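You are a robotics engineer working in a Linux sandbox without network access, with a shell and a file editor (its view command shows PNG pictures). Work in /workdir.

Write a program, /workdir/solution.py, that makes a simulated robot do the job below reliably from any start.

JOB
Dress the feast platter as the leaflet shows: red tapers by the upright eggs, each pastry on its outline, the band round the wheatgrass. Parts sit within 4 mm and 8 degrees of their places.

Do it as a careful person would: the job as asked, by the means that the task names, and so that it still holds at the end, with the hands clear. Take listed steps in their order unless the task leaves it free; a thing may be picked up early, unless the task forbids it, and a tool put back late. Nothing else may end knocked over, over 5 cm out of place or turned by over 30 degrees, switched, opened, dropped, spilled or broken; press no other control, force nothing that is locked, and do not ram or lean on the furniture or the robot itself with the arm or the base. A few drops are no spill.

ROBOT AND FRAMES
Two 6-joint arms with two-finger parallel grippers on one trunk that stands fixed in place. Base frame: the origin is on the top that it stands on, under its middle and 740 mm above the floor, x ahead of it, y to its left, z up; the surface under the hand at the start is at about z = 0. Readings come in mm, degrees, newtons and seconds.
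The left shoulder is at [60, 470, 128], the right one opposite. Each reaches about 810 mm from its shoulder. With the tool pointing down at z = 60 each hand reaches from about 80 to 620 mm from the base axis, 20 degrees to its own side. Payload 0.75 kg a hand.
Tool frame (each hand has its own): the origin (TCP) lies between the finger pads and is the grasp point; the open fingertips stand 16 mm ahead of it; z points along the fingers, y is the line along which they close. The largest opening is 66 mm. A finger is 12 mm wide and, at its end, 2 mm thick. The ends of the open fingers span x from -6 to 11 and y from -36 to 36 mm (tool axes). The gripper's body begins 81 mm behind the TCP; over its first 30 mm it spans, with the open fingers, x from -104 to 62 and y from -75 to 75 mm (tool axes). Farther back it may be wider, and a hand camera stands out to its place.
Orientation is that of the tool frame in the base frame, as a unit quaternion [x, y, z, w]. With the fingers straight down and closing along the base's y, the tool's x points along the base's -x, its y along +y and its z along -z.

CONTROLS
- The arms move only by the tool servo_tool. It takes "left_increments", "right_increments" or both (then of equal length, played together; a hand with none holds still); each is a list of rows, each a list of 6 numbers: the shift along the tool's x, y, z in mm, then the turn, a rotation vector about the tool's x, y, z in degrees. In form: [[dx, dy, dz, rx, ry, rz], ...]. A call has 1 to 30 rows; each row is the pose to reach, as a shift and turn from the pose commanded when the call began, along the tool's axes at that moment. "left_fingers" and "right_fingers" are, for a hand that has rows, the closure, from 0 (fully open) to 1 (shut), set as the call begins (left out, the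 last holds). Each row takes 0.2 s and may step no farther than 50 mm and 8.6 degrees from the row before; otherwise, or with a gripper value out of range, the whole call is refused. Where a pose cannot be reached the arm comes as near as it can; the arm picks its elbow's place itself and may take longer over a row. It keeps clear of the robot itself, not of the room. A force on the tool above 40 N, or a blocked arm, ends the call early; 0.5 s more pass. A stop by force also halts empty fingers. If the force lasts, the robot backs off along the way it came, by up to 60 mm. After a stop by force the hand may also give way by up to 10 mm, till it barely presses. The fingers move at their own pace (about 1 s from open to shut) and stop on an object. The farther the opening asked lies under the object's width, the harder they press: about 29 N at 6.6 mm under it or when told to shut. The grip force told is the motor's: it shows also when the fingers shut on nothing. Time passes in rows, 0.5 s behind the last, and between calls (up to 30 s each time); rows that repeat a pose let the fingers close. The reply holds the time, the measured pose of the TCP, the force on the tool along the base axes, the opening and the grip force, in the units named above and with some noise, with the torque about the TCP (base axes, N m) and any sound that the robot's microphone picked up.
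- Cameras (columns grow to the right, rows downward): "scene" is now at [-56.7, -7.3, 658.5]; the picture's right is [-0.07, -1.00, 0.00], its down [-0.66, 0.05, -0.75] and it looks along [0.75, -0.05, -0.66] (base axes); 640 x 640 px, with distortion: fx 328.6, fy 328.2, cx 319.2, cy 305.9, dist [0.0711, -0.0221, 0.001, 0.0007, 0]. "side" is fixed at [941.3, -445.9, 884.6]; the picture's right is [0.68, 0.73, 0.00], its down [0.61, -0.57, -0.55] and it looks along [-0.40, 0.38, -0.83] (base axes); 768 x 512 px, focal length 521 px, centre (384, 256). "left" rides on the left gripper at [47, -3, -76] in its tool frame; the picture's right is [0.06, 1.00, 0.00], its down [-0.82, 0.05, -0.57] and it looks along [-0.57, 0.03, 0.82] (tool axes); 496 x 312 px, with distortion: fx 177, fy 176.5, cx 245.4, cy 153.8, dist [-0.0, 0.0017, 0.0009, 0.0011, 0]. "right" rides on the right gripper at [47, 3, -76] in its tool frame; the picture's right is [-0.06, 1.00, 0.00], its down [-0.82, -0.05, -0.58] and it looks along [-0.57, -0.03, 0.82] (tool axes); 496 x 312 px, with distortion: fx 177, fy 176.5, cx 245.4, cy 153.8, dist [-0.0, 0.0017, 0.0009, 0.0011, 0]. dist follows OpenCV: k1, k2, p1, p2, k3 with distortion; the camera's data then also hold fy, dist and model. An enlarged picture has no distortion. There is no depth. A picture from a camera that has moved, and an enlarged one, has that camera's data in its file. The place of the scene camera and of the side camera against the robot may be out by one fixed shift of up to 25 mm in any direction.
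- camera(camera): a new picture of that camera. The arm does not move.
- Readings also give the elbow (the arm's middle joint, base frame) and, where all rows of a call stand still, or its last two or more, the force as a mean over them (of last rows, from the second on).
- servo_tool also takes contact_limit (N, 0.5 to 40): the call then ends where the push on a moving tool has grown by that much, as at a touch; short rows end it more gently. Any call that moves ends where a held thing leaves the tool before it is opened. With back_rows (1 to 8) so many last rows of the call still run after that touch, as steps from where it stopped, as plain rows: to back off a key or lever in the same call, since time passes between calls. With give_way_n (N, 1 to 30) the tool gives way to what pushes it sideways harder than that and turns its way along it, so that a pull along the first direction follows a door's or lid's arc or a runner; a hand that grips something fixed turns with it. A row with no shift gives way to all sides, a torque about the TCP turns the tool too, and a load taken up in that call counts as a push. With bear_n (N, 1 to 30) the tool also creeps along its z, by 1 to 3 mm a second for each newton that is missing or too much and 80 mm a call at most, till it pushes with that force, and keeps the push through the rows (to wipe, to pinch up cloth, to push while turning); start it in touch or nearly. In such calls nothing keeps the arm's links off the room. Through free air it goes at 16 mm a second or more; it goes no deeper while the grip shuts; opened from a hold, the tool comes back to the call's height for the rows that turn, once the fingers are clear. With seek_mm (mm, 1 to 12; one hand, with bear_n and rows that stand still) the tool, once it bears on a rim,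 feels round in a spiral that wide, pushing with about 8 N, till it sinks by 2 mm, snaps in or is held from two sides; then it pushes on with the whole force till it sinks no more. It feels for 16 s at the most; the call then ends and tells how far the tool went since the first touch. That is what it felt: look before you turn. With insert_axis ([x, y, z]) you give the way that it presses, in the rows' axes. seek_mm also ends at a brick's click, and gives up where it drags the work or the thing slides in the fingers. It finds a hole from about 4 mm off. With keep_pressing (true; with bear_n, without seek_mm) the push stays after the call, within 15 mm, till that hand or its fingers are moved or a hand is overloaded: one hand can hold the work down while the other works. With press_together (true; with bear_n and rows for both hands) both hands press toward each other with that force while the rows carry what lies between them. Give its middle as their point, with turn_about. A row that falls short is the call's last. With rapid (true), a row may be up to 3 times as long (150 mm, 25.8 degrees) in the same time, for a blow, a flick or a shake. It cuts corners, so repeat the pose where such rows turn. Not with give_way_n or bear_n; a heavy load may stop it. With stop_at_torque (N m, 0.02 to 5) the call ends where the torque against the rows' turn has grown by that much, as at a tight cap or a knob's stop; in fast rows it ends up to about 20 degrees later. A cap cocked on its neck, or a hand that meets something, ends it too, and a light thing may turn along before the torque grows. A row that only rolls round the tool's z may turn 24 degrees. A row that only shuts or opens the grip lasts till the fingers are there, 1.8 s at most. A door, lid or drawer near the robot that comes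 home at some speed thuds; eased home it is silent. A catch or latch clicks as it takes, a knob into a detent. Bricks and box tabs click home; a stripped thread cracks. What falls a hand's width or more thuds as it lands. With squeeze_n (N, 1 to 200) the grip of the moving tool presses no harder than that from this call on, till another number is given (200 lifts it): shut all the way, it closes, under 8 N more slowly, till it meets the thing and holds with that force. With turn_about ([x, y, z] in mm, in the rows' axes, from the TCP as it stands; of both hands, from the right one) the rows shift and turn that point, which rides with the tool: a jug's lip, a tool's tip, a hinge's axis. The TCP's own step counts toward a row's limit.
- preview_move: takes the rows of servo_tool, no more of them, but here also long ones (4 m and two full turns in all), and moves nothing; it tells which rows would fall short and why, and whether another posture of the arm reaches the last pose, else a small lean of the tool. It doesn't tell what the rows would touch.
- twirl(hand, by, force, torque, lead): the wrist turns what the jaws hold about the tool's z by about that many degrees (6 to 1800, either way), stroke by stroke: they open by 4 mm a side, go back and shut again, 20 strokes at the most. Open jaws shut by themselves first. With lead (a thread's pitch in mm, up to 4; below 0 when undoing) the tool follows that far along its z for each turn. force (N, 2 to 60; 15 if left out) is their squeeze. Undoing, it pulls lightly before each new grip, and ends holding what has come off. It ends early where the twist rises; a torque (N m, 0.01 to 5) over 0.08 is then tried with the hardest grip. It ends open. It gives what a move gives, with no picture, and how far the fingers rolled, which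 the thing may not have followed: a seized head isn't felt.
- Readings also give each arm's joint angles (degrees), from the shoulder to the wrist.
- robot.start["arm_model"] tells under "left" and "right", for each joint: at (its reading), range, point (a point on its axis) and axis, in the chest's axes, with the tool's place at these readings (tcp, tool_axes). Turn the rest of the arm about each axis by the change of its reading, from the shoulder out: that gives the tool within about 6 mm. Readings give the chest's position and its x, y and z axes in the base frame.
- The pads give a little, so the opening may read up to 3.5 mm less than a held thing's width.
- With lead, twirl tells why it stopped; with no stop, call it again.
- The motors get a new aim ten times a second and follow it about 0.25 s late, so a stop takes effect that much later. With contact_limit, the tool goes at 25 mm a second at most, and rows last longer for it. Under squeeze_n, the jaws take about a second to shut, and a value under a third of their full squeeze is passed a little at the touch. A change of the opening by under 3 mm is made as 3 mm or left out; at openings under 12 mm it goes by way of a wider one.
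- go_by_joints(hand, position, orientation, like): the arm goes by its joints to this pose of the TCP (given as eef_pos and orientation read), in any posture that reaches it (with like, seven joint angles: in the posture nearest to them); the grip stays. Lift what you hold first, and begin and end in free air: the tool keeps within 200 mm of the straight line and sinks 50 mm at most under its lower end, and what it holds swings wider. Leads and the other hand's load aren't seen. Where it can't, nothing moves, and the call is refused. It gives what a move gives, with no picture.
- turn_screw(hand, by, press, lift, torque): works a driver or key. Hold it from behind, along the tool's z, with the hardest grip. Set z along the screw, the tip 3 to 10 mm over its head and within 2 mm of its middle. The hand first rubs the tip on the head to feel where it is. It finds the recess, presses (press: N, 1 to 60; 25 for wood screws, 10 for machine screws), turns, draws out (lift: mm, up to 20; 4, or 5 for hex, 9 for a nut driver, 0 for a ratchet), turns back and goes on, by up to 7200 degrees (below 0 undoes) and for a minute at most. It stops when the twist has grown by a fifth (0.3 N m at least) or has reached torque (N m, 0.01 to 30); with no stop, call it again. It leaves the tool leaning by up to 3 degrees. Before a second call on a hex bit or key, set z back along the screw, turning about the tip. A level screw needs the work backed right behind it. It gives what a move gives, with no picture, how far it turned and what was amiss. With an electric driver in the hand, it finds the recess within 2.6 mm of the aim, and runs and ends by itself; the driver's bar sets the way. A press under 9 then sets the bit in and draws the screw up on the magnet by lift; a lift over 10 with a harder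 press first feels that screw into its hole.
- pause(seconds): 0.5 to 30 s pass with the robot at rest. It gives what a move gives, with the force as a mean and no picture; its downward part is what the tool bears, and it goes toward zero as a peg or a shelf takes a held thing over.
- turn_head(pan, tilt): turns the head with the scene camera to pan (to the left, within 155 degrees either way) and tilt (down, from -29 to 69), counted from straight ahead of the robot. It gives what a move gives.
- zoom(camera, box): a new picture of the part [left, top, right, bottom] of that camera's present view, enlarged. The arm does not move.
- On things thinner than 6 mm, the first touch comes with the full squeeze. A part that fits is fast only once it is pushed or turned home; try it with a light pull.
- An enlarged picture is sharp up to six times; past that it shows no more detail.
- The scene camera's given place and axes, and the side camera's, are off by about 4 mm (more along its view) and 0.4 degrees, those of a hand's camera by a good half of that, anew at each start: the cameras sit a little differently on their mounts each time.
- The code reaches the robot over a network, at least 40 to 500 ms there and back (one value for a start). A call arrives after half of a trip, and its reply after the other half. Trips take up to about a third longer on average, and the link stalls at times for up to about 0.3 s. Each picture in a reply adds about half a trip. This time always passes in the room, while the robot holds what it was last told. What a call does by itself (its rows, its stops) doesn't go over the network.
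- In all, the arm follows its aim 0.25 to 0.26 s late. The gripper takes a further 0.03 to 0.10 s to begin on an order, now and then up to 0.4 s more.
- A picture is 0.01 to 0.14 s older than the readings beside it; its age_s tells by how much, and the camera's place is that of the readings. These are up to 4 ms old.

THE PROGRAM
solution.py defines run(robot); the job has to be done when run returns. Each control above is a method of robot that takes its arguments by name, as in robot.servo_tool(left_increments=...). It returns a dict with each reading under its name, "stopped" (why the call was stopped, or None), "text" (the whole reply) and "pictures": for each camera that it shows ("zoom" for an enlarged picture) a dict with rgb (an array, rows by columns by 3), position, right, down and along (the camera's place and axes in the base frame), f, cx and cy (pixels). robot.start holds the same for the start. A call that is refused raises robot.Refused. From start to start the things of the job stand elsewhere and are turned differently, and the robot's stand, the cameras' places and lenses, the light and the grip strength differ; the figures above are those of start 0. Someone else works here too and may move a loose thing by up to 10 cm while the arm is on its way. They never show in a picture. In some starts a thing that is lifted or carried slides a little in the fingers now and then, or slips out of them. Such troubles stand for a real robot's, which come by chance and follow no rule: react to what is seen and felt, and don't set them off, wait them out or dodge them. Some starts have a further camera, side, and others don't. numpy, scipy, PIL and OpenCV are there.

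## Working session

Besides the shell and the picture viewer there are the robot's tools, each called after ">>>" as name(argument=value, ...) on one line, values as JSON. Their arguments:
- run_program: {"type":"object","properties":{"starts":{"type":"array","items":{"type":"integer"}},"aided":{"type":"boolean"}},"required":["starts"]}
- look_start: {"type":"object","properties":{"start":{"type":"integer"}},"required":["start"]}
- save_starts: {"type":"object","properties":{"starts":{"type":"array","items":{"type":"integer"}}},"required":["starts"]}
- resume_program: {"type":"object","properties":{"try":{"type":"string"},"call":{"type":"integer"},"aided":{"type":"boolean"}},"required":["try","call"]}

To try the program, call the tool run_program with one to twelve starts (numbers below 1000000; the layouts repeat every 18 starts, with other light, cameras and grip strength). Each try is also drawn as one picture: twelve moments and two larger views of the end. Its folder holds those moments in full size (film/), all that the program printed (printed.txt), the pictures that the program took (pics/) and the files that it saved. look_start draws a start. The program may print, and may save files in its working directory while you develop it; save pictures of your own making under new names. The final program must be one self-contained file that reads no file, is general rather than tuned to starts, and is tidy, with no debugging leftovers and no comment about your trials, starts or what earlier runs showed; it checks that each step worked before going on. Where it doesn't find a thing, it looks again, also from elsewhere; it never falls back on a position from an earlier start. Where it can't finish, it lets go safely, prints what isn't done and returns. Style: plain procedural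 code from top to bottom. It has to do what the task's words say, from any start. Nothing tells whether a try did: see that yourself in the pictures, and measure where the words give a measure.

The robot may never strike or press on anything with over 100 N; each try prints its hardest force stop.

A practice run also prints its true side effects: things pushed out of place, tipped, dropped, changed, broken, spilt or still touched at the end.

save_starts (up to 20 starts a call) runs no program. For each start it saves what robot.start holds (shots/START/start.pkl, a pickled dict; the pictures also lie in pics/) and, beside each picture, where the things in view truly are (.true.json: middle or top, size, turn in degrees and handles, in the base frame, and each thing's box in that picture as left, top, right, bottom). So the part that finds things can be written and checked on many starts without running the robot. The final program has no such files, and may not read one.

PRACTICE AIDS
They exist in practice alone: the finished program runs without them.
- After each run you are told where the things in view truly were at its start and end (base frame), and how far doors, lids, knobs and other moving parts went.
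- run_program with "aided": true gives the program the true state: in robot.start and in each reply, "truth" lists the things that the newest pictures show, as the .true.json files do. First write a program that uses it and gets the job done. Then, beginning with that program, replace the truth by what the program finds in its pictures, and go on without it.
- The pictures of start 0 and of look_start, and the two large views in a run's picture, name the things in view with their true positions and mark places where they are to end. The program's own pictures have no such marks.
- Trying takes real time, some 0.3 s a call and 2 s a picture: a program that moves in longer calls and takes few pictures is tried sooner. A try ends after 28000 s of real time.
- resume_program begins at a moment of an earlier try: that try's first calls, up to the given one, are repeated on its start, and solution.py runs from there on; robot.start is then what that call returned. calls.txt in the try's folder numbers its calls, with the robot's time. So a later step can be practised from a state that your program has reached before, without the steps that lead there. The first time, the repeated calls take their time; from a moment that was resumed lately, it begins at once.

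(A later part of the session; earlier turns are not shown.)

View /workdir/pics/a.png

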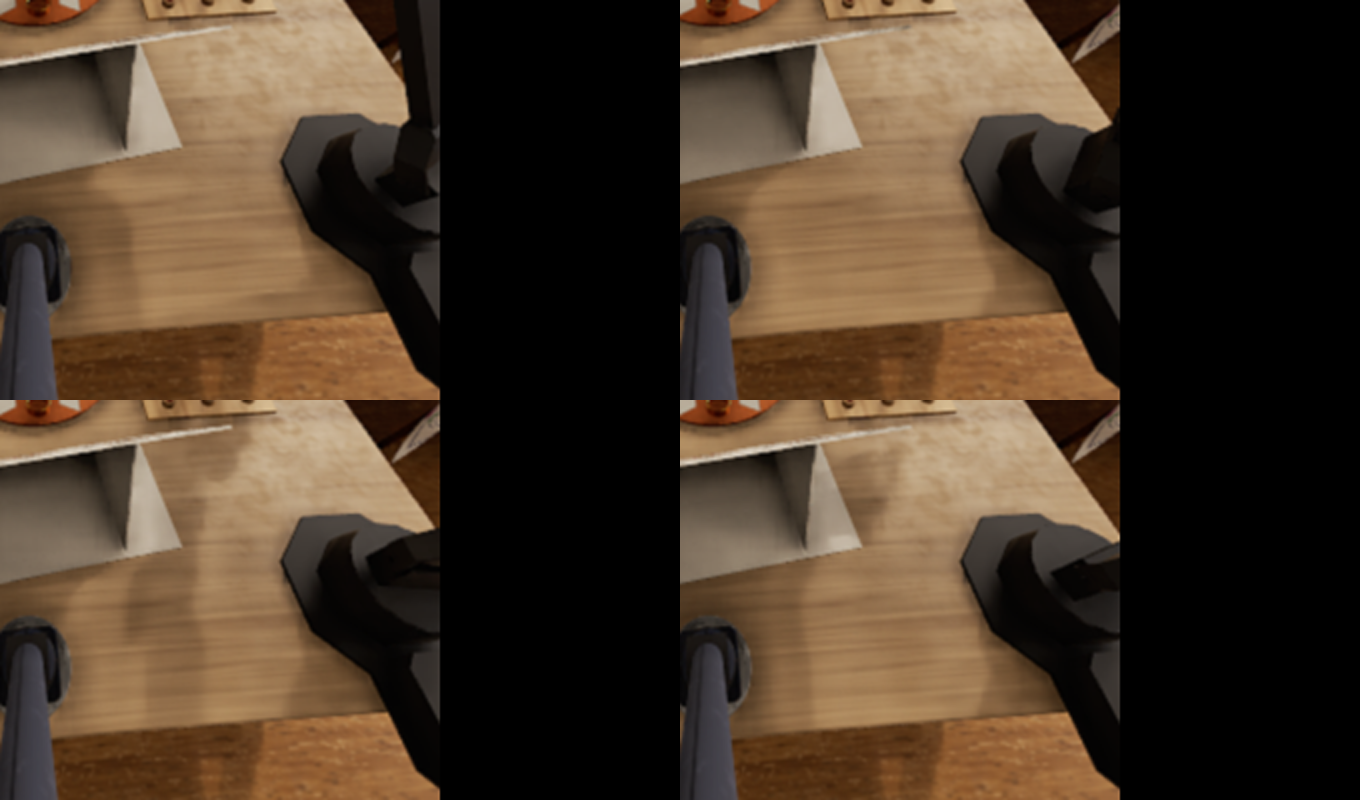

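```bash
cd /workdir; ls; ls src dev runs; wc -l src/*.py dev/*.py
```

```text
__pycache__
build.sh
dev
mont.py
pics
runs
shots
solution.py
src
start0
dev:
base.py
collect1.py
errfit.py
expA.py
expB.py
expC.py
hook_collect.py
hook_settle.py
lib.py
plot.py
viz.py

runs:
002_start2
003_start2
003_start3
003_start7
004_start2
004_start7
005_start2
006_start0
006_start1
007_start2
008_start4
009_start11
009_start13
009_start15
009_start17
009_start3
009_start5
009_start6
009_start7
009_start8
009_start9

src:
p1_base.py
p2_see.py
p3_things.py
p4_move.py
p5_calib.py
  282 src/p1_base.py
  194 src/p2_see.py
    9 src/p3_things.py
  146 src/p4_move.py
   83 src/p5_calib.py
   54 dev/base.py
   44 dev/collect1.py
   39 dev/errfit.py
   33 dev/expA.py
   19 dev/expB.py
   17 dev/expC.py
   38 dev/hook_collect.py
   16 dev/hook_settle.py
    9 dev/lib.py
   15 dev/plot.py
   80 dev/viz.py
 1078 total
```

```bash
cd /workdir; cat src/p1_base.py
```

```text
"""Dress the feast platter: wheatgrass, band, tapers, eggs, pakhlava, shekerbura.

Neither arm reaches the far side of the platter, so both hands turn it by its rim
between placements and turn it back at the end. Units are mm and degrees.
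"""
import itertools

import cv2
import numpy as np
from scipy.spatial import ConvexHull
from scipy.spatial.transform import Rotation

inv, norm = np.linalg.inv, np.linalg.norm
HANDS = ("left", "right")
OTHER = {"left": "right", "right": "left"}
ARM = {}
LENS = {}
WORLD = {}


class Trouble(Exception):
    """A step did not work."""


# ---------------------------------------------------------------- geometry

def frame(position=(0, 0, 0), rotation=np.eye(3)):
    position, rotation = np.asarray(position, float), np.asarray(rotation, float)
    pose = np.zeros(np.broadcast_shapes(position.shape[:-1], rotation.shape[:-2]) + (4, 4))
    pose[..., :3, :3], pose[..., :3, 3], pose[..., 3, 3] = rotation, position, 1
    return pose


def turn(axis, angle):
    angle = np.radians(angle)
    k = "xyz".index(axis)
    i, j = (k + 1) % 3, (k + 2) % 3
    pose = np.zeros(np.shape(angle) + (4, 4))
    pose[..., k, k] = pose[..., 3, 3] = 1
    pose[..., i, i] = pose[..., j, j] = np.cos(angle)
    pose[..., j, i], pose[..., i, j] = np.sin(angle), -np.sin(angle)
    return pose


def shift(x=0.0, y=0.0, z=0.0):
    return frame(np.stack(np.broadcast_arrays(x, y, z), -1))


def to_row(pose):
    return np.r_[pose[:3, 3], Rotation.from_matrix(pose[:3, :3]).as_rotvec(degrees=True)]


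def from_row(row):
    return frame(row[:3], Rotation.from_rotvec(row[3:], degrees=True).as_matrix())


def apply(pose, points):
    return np.asarray(points, float) @ pose[:3, :3].T + pose[:3, 3]


def unit(vectors):
    return vectors / np.maximum(norm(vectors, axis=-1, keepdims=True), 1e-9)


def wrap(angle, period=360):
    return (angle + period / 2) % period - period / 2


def heading(vector):
    return np.degrees(np.arctan2(vector[..., 1], vector[..., 0]))


def angle_between(a, b):
    return np.degrees(np.arccos(np.clip(np.sum(unit(np.asarray(a)) * unit(np.asarray(b)), -1), -1, 1)))


def circle(radius, height, count):
    angles = np.arange(count) * 2 * np.pi / count
    return np.c_[radius * np.cos(angles), radius * np.sin(angles), np.full(count, float(height))]


def jacobian(function, count, step=1e-3):
    value = function(np.zeros(count))
    return value, np.array([(function(step * e) - value) / step for e in np.eye(count)]).T


def pointing_down(position, yaw=0.0, lean=0.0, azimuth=0.0):
    """Tool pose whose fingers point down, tipped by lean towards the azimuth."""
    return (frame(position) @ turn("z", azimuth) @ turn("y", -np.asarray(lean))
            @ turn("z", np.subtract(yaw, azimuth)) @ turn("y", 180))


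# ---------------------------------------------------------------- the arms' kinematics

SIDE = {"left": -1.0, "right": 1.0}
SHOULDER = {"left": np.array([60.0, 470, 128]), "right": np.array([60.0, -470, 128])}
UPPER_ARM, FOREARM, HAND_LENGTH = np.hypot(60, 300), 300.0, 199.7
ELBOW_SET = np.degrees(np.arctan2(60, 300))
JOINT_LOW = np.array([-120, -60, 26, -125, 12, -168])
JOINT_HIGH = np.array([120, 67, 150, 125, 122, 168])


def links(hand, q):
    """Frames of the six joints and of the tool, as the robot reckons them."""
    side, q = SIDE[hand], np.asarray(q)
    steps = (frame(SHOULDER[hand]) @ turn("z", side * q[..., 0]), turn("y", q[..., 1]),
             shift(60, 0, 300) @ turn("y", q[..., 2]), turn("z", side * q[..., 3]),
             shift(z=FOREARM) @ turn("y", q[..., 4]), turn("z", side * q[..., 5]), shift(z=HAND_LENGTH))
    return list(itertools.accumulate(steps, np.matmul))


def link_angles(hand, pose):
    """The inverse of links; out of reach the elbow comes out straight."""
    side = SIDE[hand]
    wrist = pose[..., :3, 3] - HAND_LENGTH * pose[..., :3, 2] - SHOULDER[hand]
    azimuth, span = heading(wrist), np.minimum(norm(wrist, axis=-1), UPPER_ARM + FOREARM - 1e-6)
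    bend = np.degrees(np.arccos((span ** 2 - UPPER_ARM ** 2 - FOREARM ** 2) / (2 * UPPER_ARM * FOREARM)))
    inner = np.degrees(np.arccos((span ** 2 + UPPER_ARM ** 2 - FOREARM ** 2) / (2 * UPPER_ARM * span)))
    upper = angle_between(wrist, [0, 0, 1]) - inner
    rest = turn("y", -upper - bend) @ turn("z", -azimuth) @ pose
    return np.stack([side * azimuth, upper - ELBOW_SET, bend + ELBOW_SET, side * heading(rest[..., :, 2]),
                     np.degrees(np.arccos(np.clip(rest[..., 2, 2], -1, 1))),
                     side * np.degrees(np.arctan2(rest[..., 2, 1], -rest[..., 2, 0]))], -1)


def tool_at(hand, q):
    """Where the tool truly is at these joint readings."""
    return ARM[hand]["base"] @ links(hand, q + ARM[hand]["offsets"])[-1]


def joints_for(hand, pose):
    return link_angles(hand, inv(ARM[hand]["base"]) @ pose) - ARM[hand]["offsets"]


def joint_margin(hand, q):
    """How many degrees the posture is inside the range that is worked in."""
    straight = q[..., 2] + ARM[hand]["offsets"][2] - JOINT_LOW[2] + 3
    return np.minimum(np.minimum(q - JOINT_LOW, JOINT_HIGH - q).min(-1), straight)


def tool(hand):
    return tool_at(hand, ARM[hand]["q"])


# ---------------------------------------------------------------- moving soft joints

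FRICTION = np.array([0.15, 0.78, 0.43, 0.2, 0.17, 0.14])
SAG = np.array([0, 1.15, 0.3, 0.55, 0.22, 0])


def reading_pose(reply, hand):
    return frame(reply[hand + "_eef_pos"], Rotation.from_quat(reply[hand + "_orientation"]).as_matrix())


def note(reply):
    for hand in HANDS:
        ARM[hand].update(q=link_angles(hand, reading_pose(reply, hand)), gap=reply[hand + "_finger_gap"],
                         angles=np.delete(reply[hand + "_joint angles"], 2))
    return reply


def lag_terms(hand, q, way):
    """Per joint: a constant, its share of the weight and its direction of travel."""
    parts = links(hand, q)
    weights = {1: ((20, 0, 206), 0.8), 2: ((0, 0, 170), 0.8), 5: ((-15, 0, 55), 0.85)}
    load = np.zeros(6)
    for joint, axis in ((1, parts[1][:3, 1]), (2, parts[2][:3, 1]), (3, SIDE[hand] * parts[3][:3, 2]),
                        (4, parts[4][:3, 1])):
        for link, (centre, mass) in weights.items():
            if link >= joint:
                lever = apply(parts[link], centre) - parts[joint][:3, 3]
                load[joint] += np.cross(lever, [0, 0, -mass]) @ axis
    return np.c_[np.ones(6), load / [1, 850, 400, 50, 50, 1], way]


def learn_lag(hand, aim, way):
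    """Update the model of how far each joint comes to rest from its command."""
    arm = ARM[hand]
    terms = lag_terms(hand, arm["q"], way)
    for j in np.nonzero(way)[0]:
        surprise = aim[j] - arm["q"][j] - terms[j] @ arm["lag"][j]
        spread = arm["lag_spread"][j] + np.diag([0.015, 0.005, 0.005]) ** 2
        gain = spread @ terms[j] / (terms[j] @ spread @ terms[j] + (0.1 + 0.3 * FRICTION[j]) ** 2)
        arm["lag"][j] += gain * np.clip(surprise, -1, 1)
        arm["lag_spread"][j] = spread - np.outer(gain, terms[j] @ spread)


def anchor(robot, hand):
    """Tell the arm a pose outright, so that later increments count from a known command."""
    arm = ARM[hand]
    arm["sent"] = links(hand, arm["q"] + np.sum(lag_terms(hand, arm["q"], np.zeros(6)) * arm["lag"], 1))[-1]
    note(robot.go_by_joints(hand=hand, position=arm["sent"][:3, 3].tolist(),
                            orientation=Rotation.from_matrix(arm["sent"][:3, :3]).as_quat().tolist(),
                            like=np.insert(arm["angles"], 2, 0).tolist()))


def commands(hand, path):
    """Poses to command so that the joints follow the path in spite of sag and friction."""
    arm = ARM[hand]
    rest, way, poses = arm["q"].copy(), np.zeros(6), []
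    for q in path:
        moving = np.abs(q - rest) > 0.04
        way, rest = np.where(moving, np.sign(q - rest), way), np.where(moving, q, rest)
        aim = q + np.sum(lag_terms(hand, q, way) * arm["lag"], 1)
        poses.append(links(hand, aim)[-1])
    travelled = np.abs(path[-1] - [arm["q"], *path][max(0, len(path) - 4)]) > 0.5
    return poses, aim, way * travelled


def play(robot, poses, **options):
    """Command a list of poses for each hand, together; returns why it stopped, if it did."""
    rows = {hand: [ARM[hand]["sent"]] for hand in poses}
    for k in range(max(map(len, poses.values())) + 1):
        steps = {hand: to_row(inv(rows[hand][-1]) @ poses[hand][min(k, len(poses[hand]) - 1)]) for hand in poses}
        pieces = 1 + int(max(max(norm(step[:3]) / 48, norm(step[3:]) / 8.4) for step in steps.values()))
        for hand in poses:
            rows[hand] += [rows[hand][-1] @ from_row(steps[hand] * (n + 1) / pieces) for n in range(pieces)]
    for first in range(1, len(rows[hand]), 30):
        batch = {hand: rows[hand][first:first + 30] for hand in poses}
        reply = note(robot.servo_tool(**options, **{
            hand + "_increments": [to_row(inv(ARM[hand]["sent"]) @ pose).tolist() for pose in batch[hand]]
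            for hand in poses}))
        for hand in poses:
            ARM[hand]["sent"] = reading_pose(reply, hand) if reply["stopped"] else batch[hand][-1]
        if reply["stopped"]:
            return reply["stopped"]
    return None


def drive(robot, paths, free=True, **options):
    """Follow a list of joint postures with each hand; returns why it stopped, if it did."""
    plans = {hand: commands(hand, path) for hand, path in paths.items()}
    stopped = play(robot, {hand: plans[hand][0] for hand in paths}, **options)
    if free and not stopped:
        for hand in paths:
            learn_lag(hand, *plans[hand][1:])
    return stopped


def line(hand, start, end, pace, spin=5.0):
    """Joint postures along a straight move, at most pace mm and spin degrees a row."""
    step = to_row(inv(start) @ end)
    count = 1 + int(max(norm(step[:3]) / pace, norm(step[3:]) / spin))
    return list(joints_for(hand, np.array([start @ from_row(step * (k + 1) / count) for k in range(count)])))


def settle(robot, hand, pose, point=(0, 0, 0), sideways=0.8, upright=1.3, tries=5):
    """Trim the tool till a point on it is where the pose puts it; returns the error that is left.

    Small errors are taken up by elbow and wrist, which stick less than the shoulder.
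    """
    arm = ARM[hand]
    for attempt in range(tries + 1):
        def misfit(change):
            now = tool_at(hand, arm["q"] + change)
            return np.r_[apply(now, point) - apply(pose, point), to_row(inv(pose) @ now)[3:] * [0.3, 0.3, 1]]
        error, slope = jacobian(misfit, 6)
        if attempt == tries or (norm(error[:2]) < sideways and abs(error[2]) < upright and norm(error[3:]) < 1):
            return error[:3]
        used = np.arange(6) >= (0 if norm(error[:3]) > 5 or norm(error[3:5]) > 0.6 else 2)
        change = np.zeros(6)
        change[used] = -np.linalg.lstsq(slope[:, used], error, rcond=None)[0]
        way = np.sign(change) * (np.abs(change) > 0.05)
        middle = np.sum(lag_terms(hand, arm["q"], np.zeros(6)) * arm["lag"], 1)
        pull = link_angles(hand, arm["sent"]) - arm["q"] - middle
        friction = np.maximum(arm["lag"][:, 2], FRICTION)
        pull = np.where(way == 0, 0.5 * pull, way * np.clip(way * pull, 0.5 * friction, 1.6 * friction))
        stopped = play(robot, {hand: [links(hand, arm["q"] + middle + pull + 0.8 * change)[-1]]})
        if stopped:
            raise Trouble(f"the {hand} hand was stopped: {stopped}")


def closure(gap):
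    return float(np.clip(1 - gap / 66, 0, 1))


def fingers(robot, gaps, squeeze=None, rows=5):
    """Set the opening of one or both hands while the arms stand still."""
    options = {} if squeeze is None else {"squeeze_n": squeeze}
    for hand, gap in gaps.items():
        options.update({hand + "_increments": [[0.0] * 6] * rows, hand + "_fingers": closure(gap)})
    return note(robot.servo_tool(**options))["stopped"]
```

```bash
cd /workdir; cat src/p2_see.py src/p3_things.py
```

```text
# ---------------------------------------------------------------- pictures

def given_pose(picture):
    axes = np.array([picture["right"], picture["down"], picture["along"]], float).T
    return frame(picture["position"], Rotation.from_matrix(axes).as_matrix())


def camera_pose(camera):
    return WORLD["scene"] if camera == "scene" else tool(camera) @ ARM[camera]["mount"]


def project(view, points):
    local = apply(inv(view["pose"]), points)
    return local[..., :2] / np.maximum(local[..., 2:], 1) * view["f"] + view["centre"]


def rays(view, pixels):
    local = (np.asarray(pixels, float) - view["centre"]) / view["f"]
    return unit(np.concatenate([local, np.ones(local.shape[:-1] + (1,))], -1) @ view["pose"][:3, :3].T)


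def at_height(view, pixels, height):
    """The points at that height which the pixels show."""
    ray, eye = rays(view, pixels), view["pose"][:3, 3]
    return eye + ray * (height - eye[2]) / np.minimum(ray[..., 2:], -1e-3)


def sample(image, pixels):
    """Interpolated values at the pixels, not-a-number outside the picture."""
    flat = pixels.reshape(-1, 2).astype(np.float32) - 0.5
    grid = np.pad(flat, ((0, 1000 - len(flat) % 1000), (0, 0))).reshape(-1, 1000, 2)
    values = cv2.remap(image, grid[..., 0], grid[..., 1], cv2.INTER_LINEAR, borderValue=(np.nan,) * 4)
    return values.reshape((-1,) + image.shape[2:])[:len(flat)].reshape(pixels.shape[:-1] + image.shape[2:])


def look(robot, camera, points=None):
    """An enlarged picture that takes in the given points, or the whole view."""
    lens = LENS[camera]
    size = np.array(lens["rgb"].shape[1::-1], float)
    middle, part = size / 2, 1.0
    if points is not None:
        local = apply(inv(camera_pose(camera)), points)
        flat = np.clip(local[:, :2] / np.maximum(local[:, 2:], 10), -1.6, 1.6)
        k1, k2 = np.asarray(lens.get("dist", (0, 0)))[:2]
        square = np.sum(flat ** 2, 1, keepdims=True)
        pixels = np.clip(flat * (1 + k1 * square + k2 * square ** 2) * lens["f"] + [lens["cx"], lens["cy"]], 0, size)
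        part = np.clip(np.max(np.ptp(pixels, axis=0) / size), 1 / 6, 1)
        middle = np.clip((pixels.min(0) + pixels.max(0)) / 2, part * size / 2, size - part * size / 2)
    box = np.r_[middle - part * size / 2, middle + part * size / 2].round().astype(int).tolist()
    return as_view(camera, robot.zoom(camera=camera, box=box)["pictures"]["zoom"])


def as_view(camera, picture):
    view = dict(camera=camera, image=picture["rgb"].astype(np.float32) * LENS[camera]["gain"], f=picture["f"],
                centre=np.array([picture["cx"], picture["cy"]]), pose=WORLD["scene"])
    if camera != "scene":
        view["q"] = link_angles(camera, given_pose(picture) @ inv(ARM[camera]["given_mount"]))
        view["tool"] = tool_at(camera, view["q"])
        view["pose"] = view["tool"] @ ARM[camera]["mount"]
    return view


def around(centre, radius, low=0.0, high=0.0):
    """Points that span an upright cylinder, to aim a picture at."""
    return np.vstack([circle(radius, low, 12), circle(radius, high, 12)]) + [centre[0], centre[1], 0]


def top_view(view, centre, half, height, scale):
    """The picture laid flat at a height: columns run along x, rows along y."""
    ticks = np.arange(-half, half + scale / 2, scale)
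    x, y = np.meshgrid(centre[0] + ticks, centre[1] + ticks)
    return sample(view["image"], project(view, np.stack([x, y, np.full(x.shape, height)], -1)))


def edge_points(corners, spacing):
    """Points along a closed anticlockwise outline, and its outward normals there."""
    points, normals = [], []
    for a, b in zip(corners, np.roll(corners, -1, 0)):
        count = max(1, int(norm(b - a) / spacing))
        points += [a + (b - a) * (k + 0.5) / count for k in range(count)]
        normals += [unit(np.r_[b[1] - a[1], a[0] - b[0], np.zeros(len(a) - 2)])] * count
    return np.array(points), np.array(normals)


def peak_offset(score, offsets):
    """Where each row of scores peaks, between the samples, and how high."""
    k = np.argmax(score[:, 1:-1], 1) + 1
    before, top, after = (score[np.arange(len(k)), k + n] for n in (-1, 0, 1))
    nudge = np.clip(0.5 * (before - after) / np.minimum(before - 2 * top + after, -1e-6), -1, 1)
    return offsets[k] + nudge * (offsets[1] - offsets[0]), top, k


# ---------------------------------------------------------------- the platter

FLOOR = 4.0
DIAMOND_MARK = np.array([[86.2, 0, 0], [122, -21.8, 0], [157.8, 0, 0], [122, 21.8, 0]])
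MOON_MARK = np.array([[105.6 + 39 * np.cos(a), 37.3 * np.sin(a), 0] for a in np.radians(np.arange(-90, 91, 7.5))])
MARKS = ([apply(turn("z", a), DIAMOND_MARK) for a in range(30, 360, 60)]
         + [apply(turn("z", a), MOON_MARK) for a in range(0, 360, 120)])
MARK_POINTS, MARK_NORMALS = (np.vstack(part) for part in zip(*[edge_points(mark, 2.5) for mark in MARKS]))


def warmth(colours):
    """Nought on white and grey, high on copper."""
    return (colours[..., 0] - colours[..., 2]) / (colours[..., 0] + colours[..., 2] + 10)


def mark_edges(view, platter, reach):
    """Find the white outlines' edges near where they are expected."""
    points, normals = apply(platter, MARK_POINTS), MARK_NORMALS @ platter[:3, :3].T
    pixels = project(view, points)
    along = unit(project(view, points + np.cross([0, 0, 0.5], normals)) - pixels)
    across = along[:, ::-1] * [1, -1]
    across *= np.sign(np.sum(across * (project(view, points + 0.5 * normals) - pixels), 1))[:, None]
    offsets = np.arange(-reach - 3, reach + 3.01, 0.5)
    colours = np.nan_to_num(sample(view["image"], pixels[:, None] + across[:, None] * offsets[:, None]))
    warm, lit = warmth(colours), colours[..., 0] > 45
    step = warm[:, 12:] - warm[:, :-12]
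    fitting = (warm[:, :-12] < 0.2) & (step > 0.09) & lit[:, :-12] & lit[:, 12:]
    drop = colours[:, 5:-7, 2] - colours[:, 7:-5, 2]
    found, strength, k = peak_offset(drop * cv2.dilate(np.uint8(fitting), np.ones((1, 3))), offsets[6:-6])
    good = (strength > 12) & fitting[np.arange(len(k)), k]
    glare = colours[np.arange(len(k)), k + 12, 2] / (colours[np.arange(len(k)), k, 2] + 1)
    return good, pixels + across * found[:, None], across, np.clip(glare, 0, 1.2)


def fit_marks(view, platter, spread, reaches):
    """Adjust the platter's pose to one picture; returns it, its information and the edges that agree."""
    start, bias = platter, np.zeros(3)
    prior = np.diag(1 / np.r_[spread, 0.3, 0.3, 1.0] ** 2)
    for reach in reaches:
        good, found, across, glare = mark_edges(view, platter, reach)
        if good.sum() < 12:
            return start, prior[:6, :6], 0
        for _ in range(3):
            def misfit(change):
                wider, blur, shine = bias + change[6:]
                pixels = project(view, apply(platter @ from_row(change[:6]), MARK_POINTS + wider * MARK_NORMALS))
                return (np.sum((pixels - found) * across, 1) + blur + shine * glare)[good]
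            error, slope = jacobian(misfit, 9)
            weight = 1 / (0.3 * (1 + (4 * error / reach) ** 2)) ** 2
            information = slope.T @ (slope * weight[:, None]) + prior
            gone = np.r_[to_row(inv(start) @ platter), bias]
            change = -np.linalg.solve(information, slope.T @ (weight * error) + prior @ gone)
            platter, bias = platter @ from_row(change[:6]), bias + change[6:]
    return platter, inv(inv(information)[:6, :6]), int(np.sum(np.abs(error) < 0.8))


def search_platter(view, centre, half, yaws):
    """The platter's rough pose, by matching its pattern over a wide area."""
    image = np.nan_to_num(top_view(view, centre, half + 180, FLOOR, 3))
    lit, warm = np.float32(image[..., 0] > 45), np.clip(warmth(image), 0.03, 0.55)
    weight = cv2.GaussianBlur(lit, (0, 0), 9) + 1e-3
    flat = lit * (cv2.GaussianBlur(warm * lit, (0, 0), 9) / weight - warm)
    flat /= np.sqrt(cv2.GaussianBlur(flat ** 2, (0, 0), 9) / weight) + 0.05
    best = (-np.inf, None)
    for yaw in yaws:
        pattern = np.zeros((121, 121), np.float32)
        cv2.circle(pattern, (60, 60), 59, 0.4, -1)
        cv2.circle(pattern, (60, 60), 55, -0.4, -1)
        for mark in MARKS:
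            cv2.fillPoly(pattern, [np.int32((apply(turn("z", yaw), mark)[:, :2] / 3 + 60) * 16)], 1.0, shift=4)
        _, score, _, at = cv2.minMaxLoc(cv2.matchTemplate(flat, pattern, cv2.TM_CCORR))
        if score > best[0]:
            best = (score, shift(*(np.asarray(centre[:2]) - half + 3 * np.array(at)), FLOOR) @ turn("z", yaw))
    return best[1]


def balance(camera, view, platter):
    """Set the camera's colour gains so that the outlines come out an even white."""
    colours = sample(view["image"], project(view, apply(platter, MARK_POINTS - 5 * MARK_NORMALS)))
    colours = colours[(warmth(colours) < 0.25) & (colours[:, 0] > 60)]
    LENS[camera]["gain"] = LENS[camera]["gain"] * np.float32(200 / np.median(colours, 0))


def level_world(robot):
    """Find the platter and correct the scene camera's pose so that the platter lies level on the table."""
    centre = np.array([510.0, 0])
    for half in (180, 300):
        view = look(robot, "scene", around(centre, half + 150))
        platter = search_platter(view, centre, half, range(-60, 60, 3))
        view = look(robot, "scene", around(platter[:3, 3], 185))
        platter, _, count = fit_marks(view, platter, [10, 10, 20, 1, 1, 3], (16, 10, 6, 3))
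        if count > 150:
            break
    else:
        raise Trouble("the platter was not found")
    balance("scene", view, platter)
    view = look(robot, "scene", around(platter[:3, 3], 170))
    platter = fit_marks(view, platter, [10, 10, 20, 1, 1, 3], (4, 2, 2))[0]
    level = shift(*platter[:2, 3], FLOOR) @ turn("z", heading(platter[:3, 0]))
    WORLD.update(scene=level @ inv(platter) @ WORLD["scene"], platter=level)


BOARD_TOP = 10.0
def obstacles():
    return np.zeros((0, 4))

def find_platter(robot):
    view = look(robot, "scene", around(WORLD["platter"][:3, 3], 175))
    WORLD["platter"] = fit_marks(view, WORLD["platter"], [10, 10, 1e-3, 1e-3, 1e-3, 5], (8, 4, 2))[0]
```

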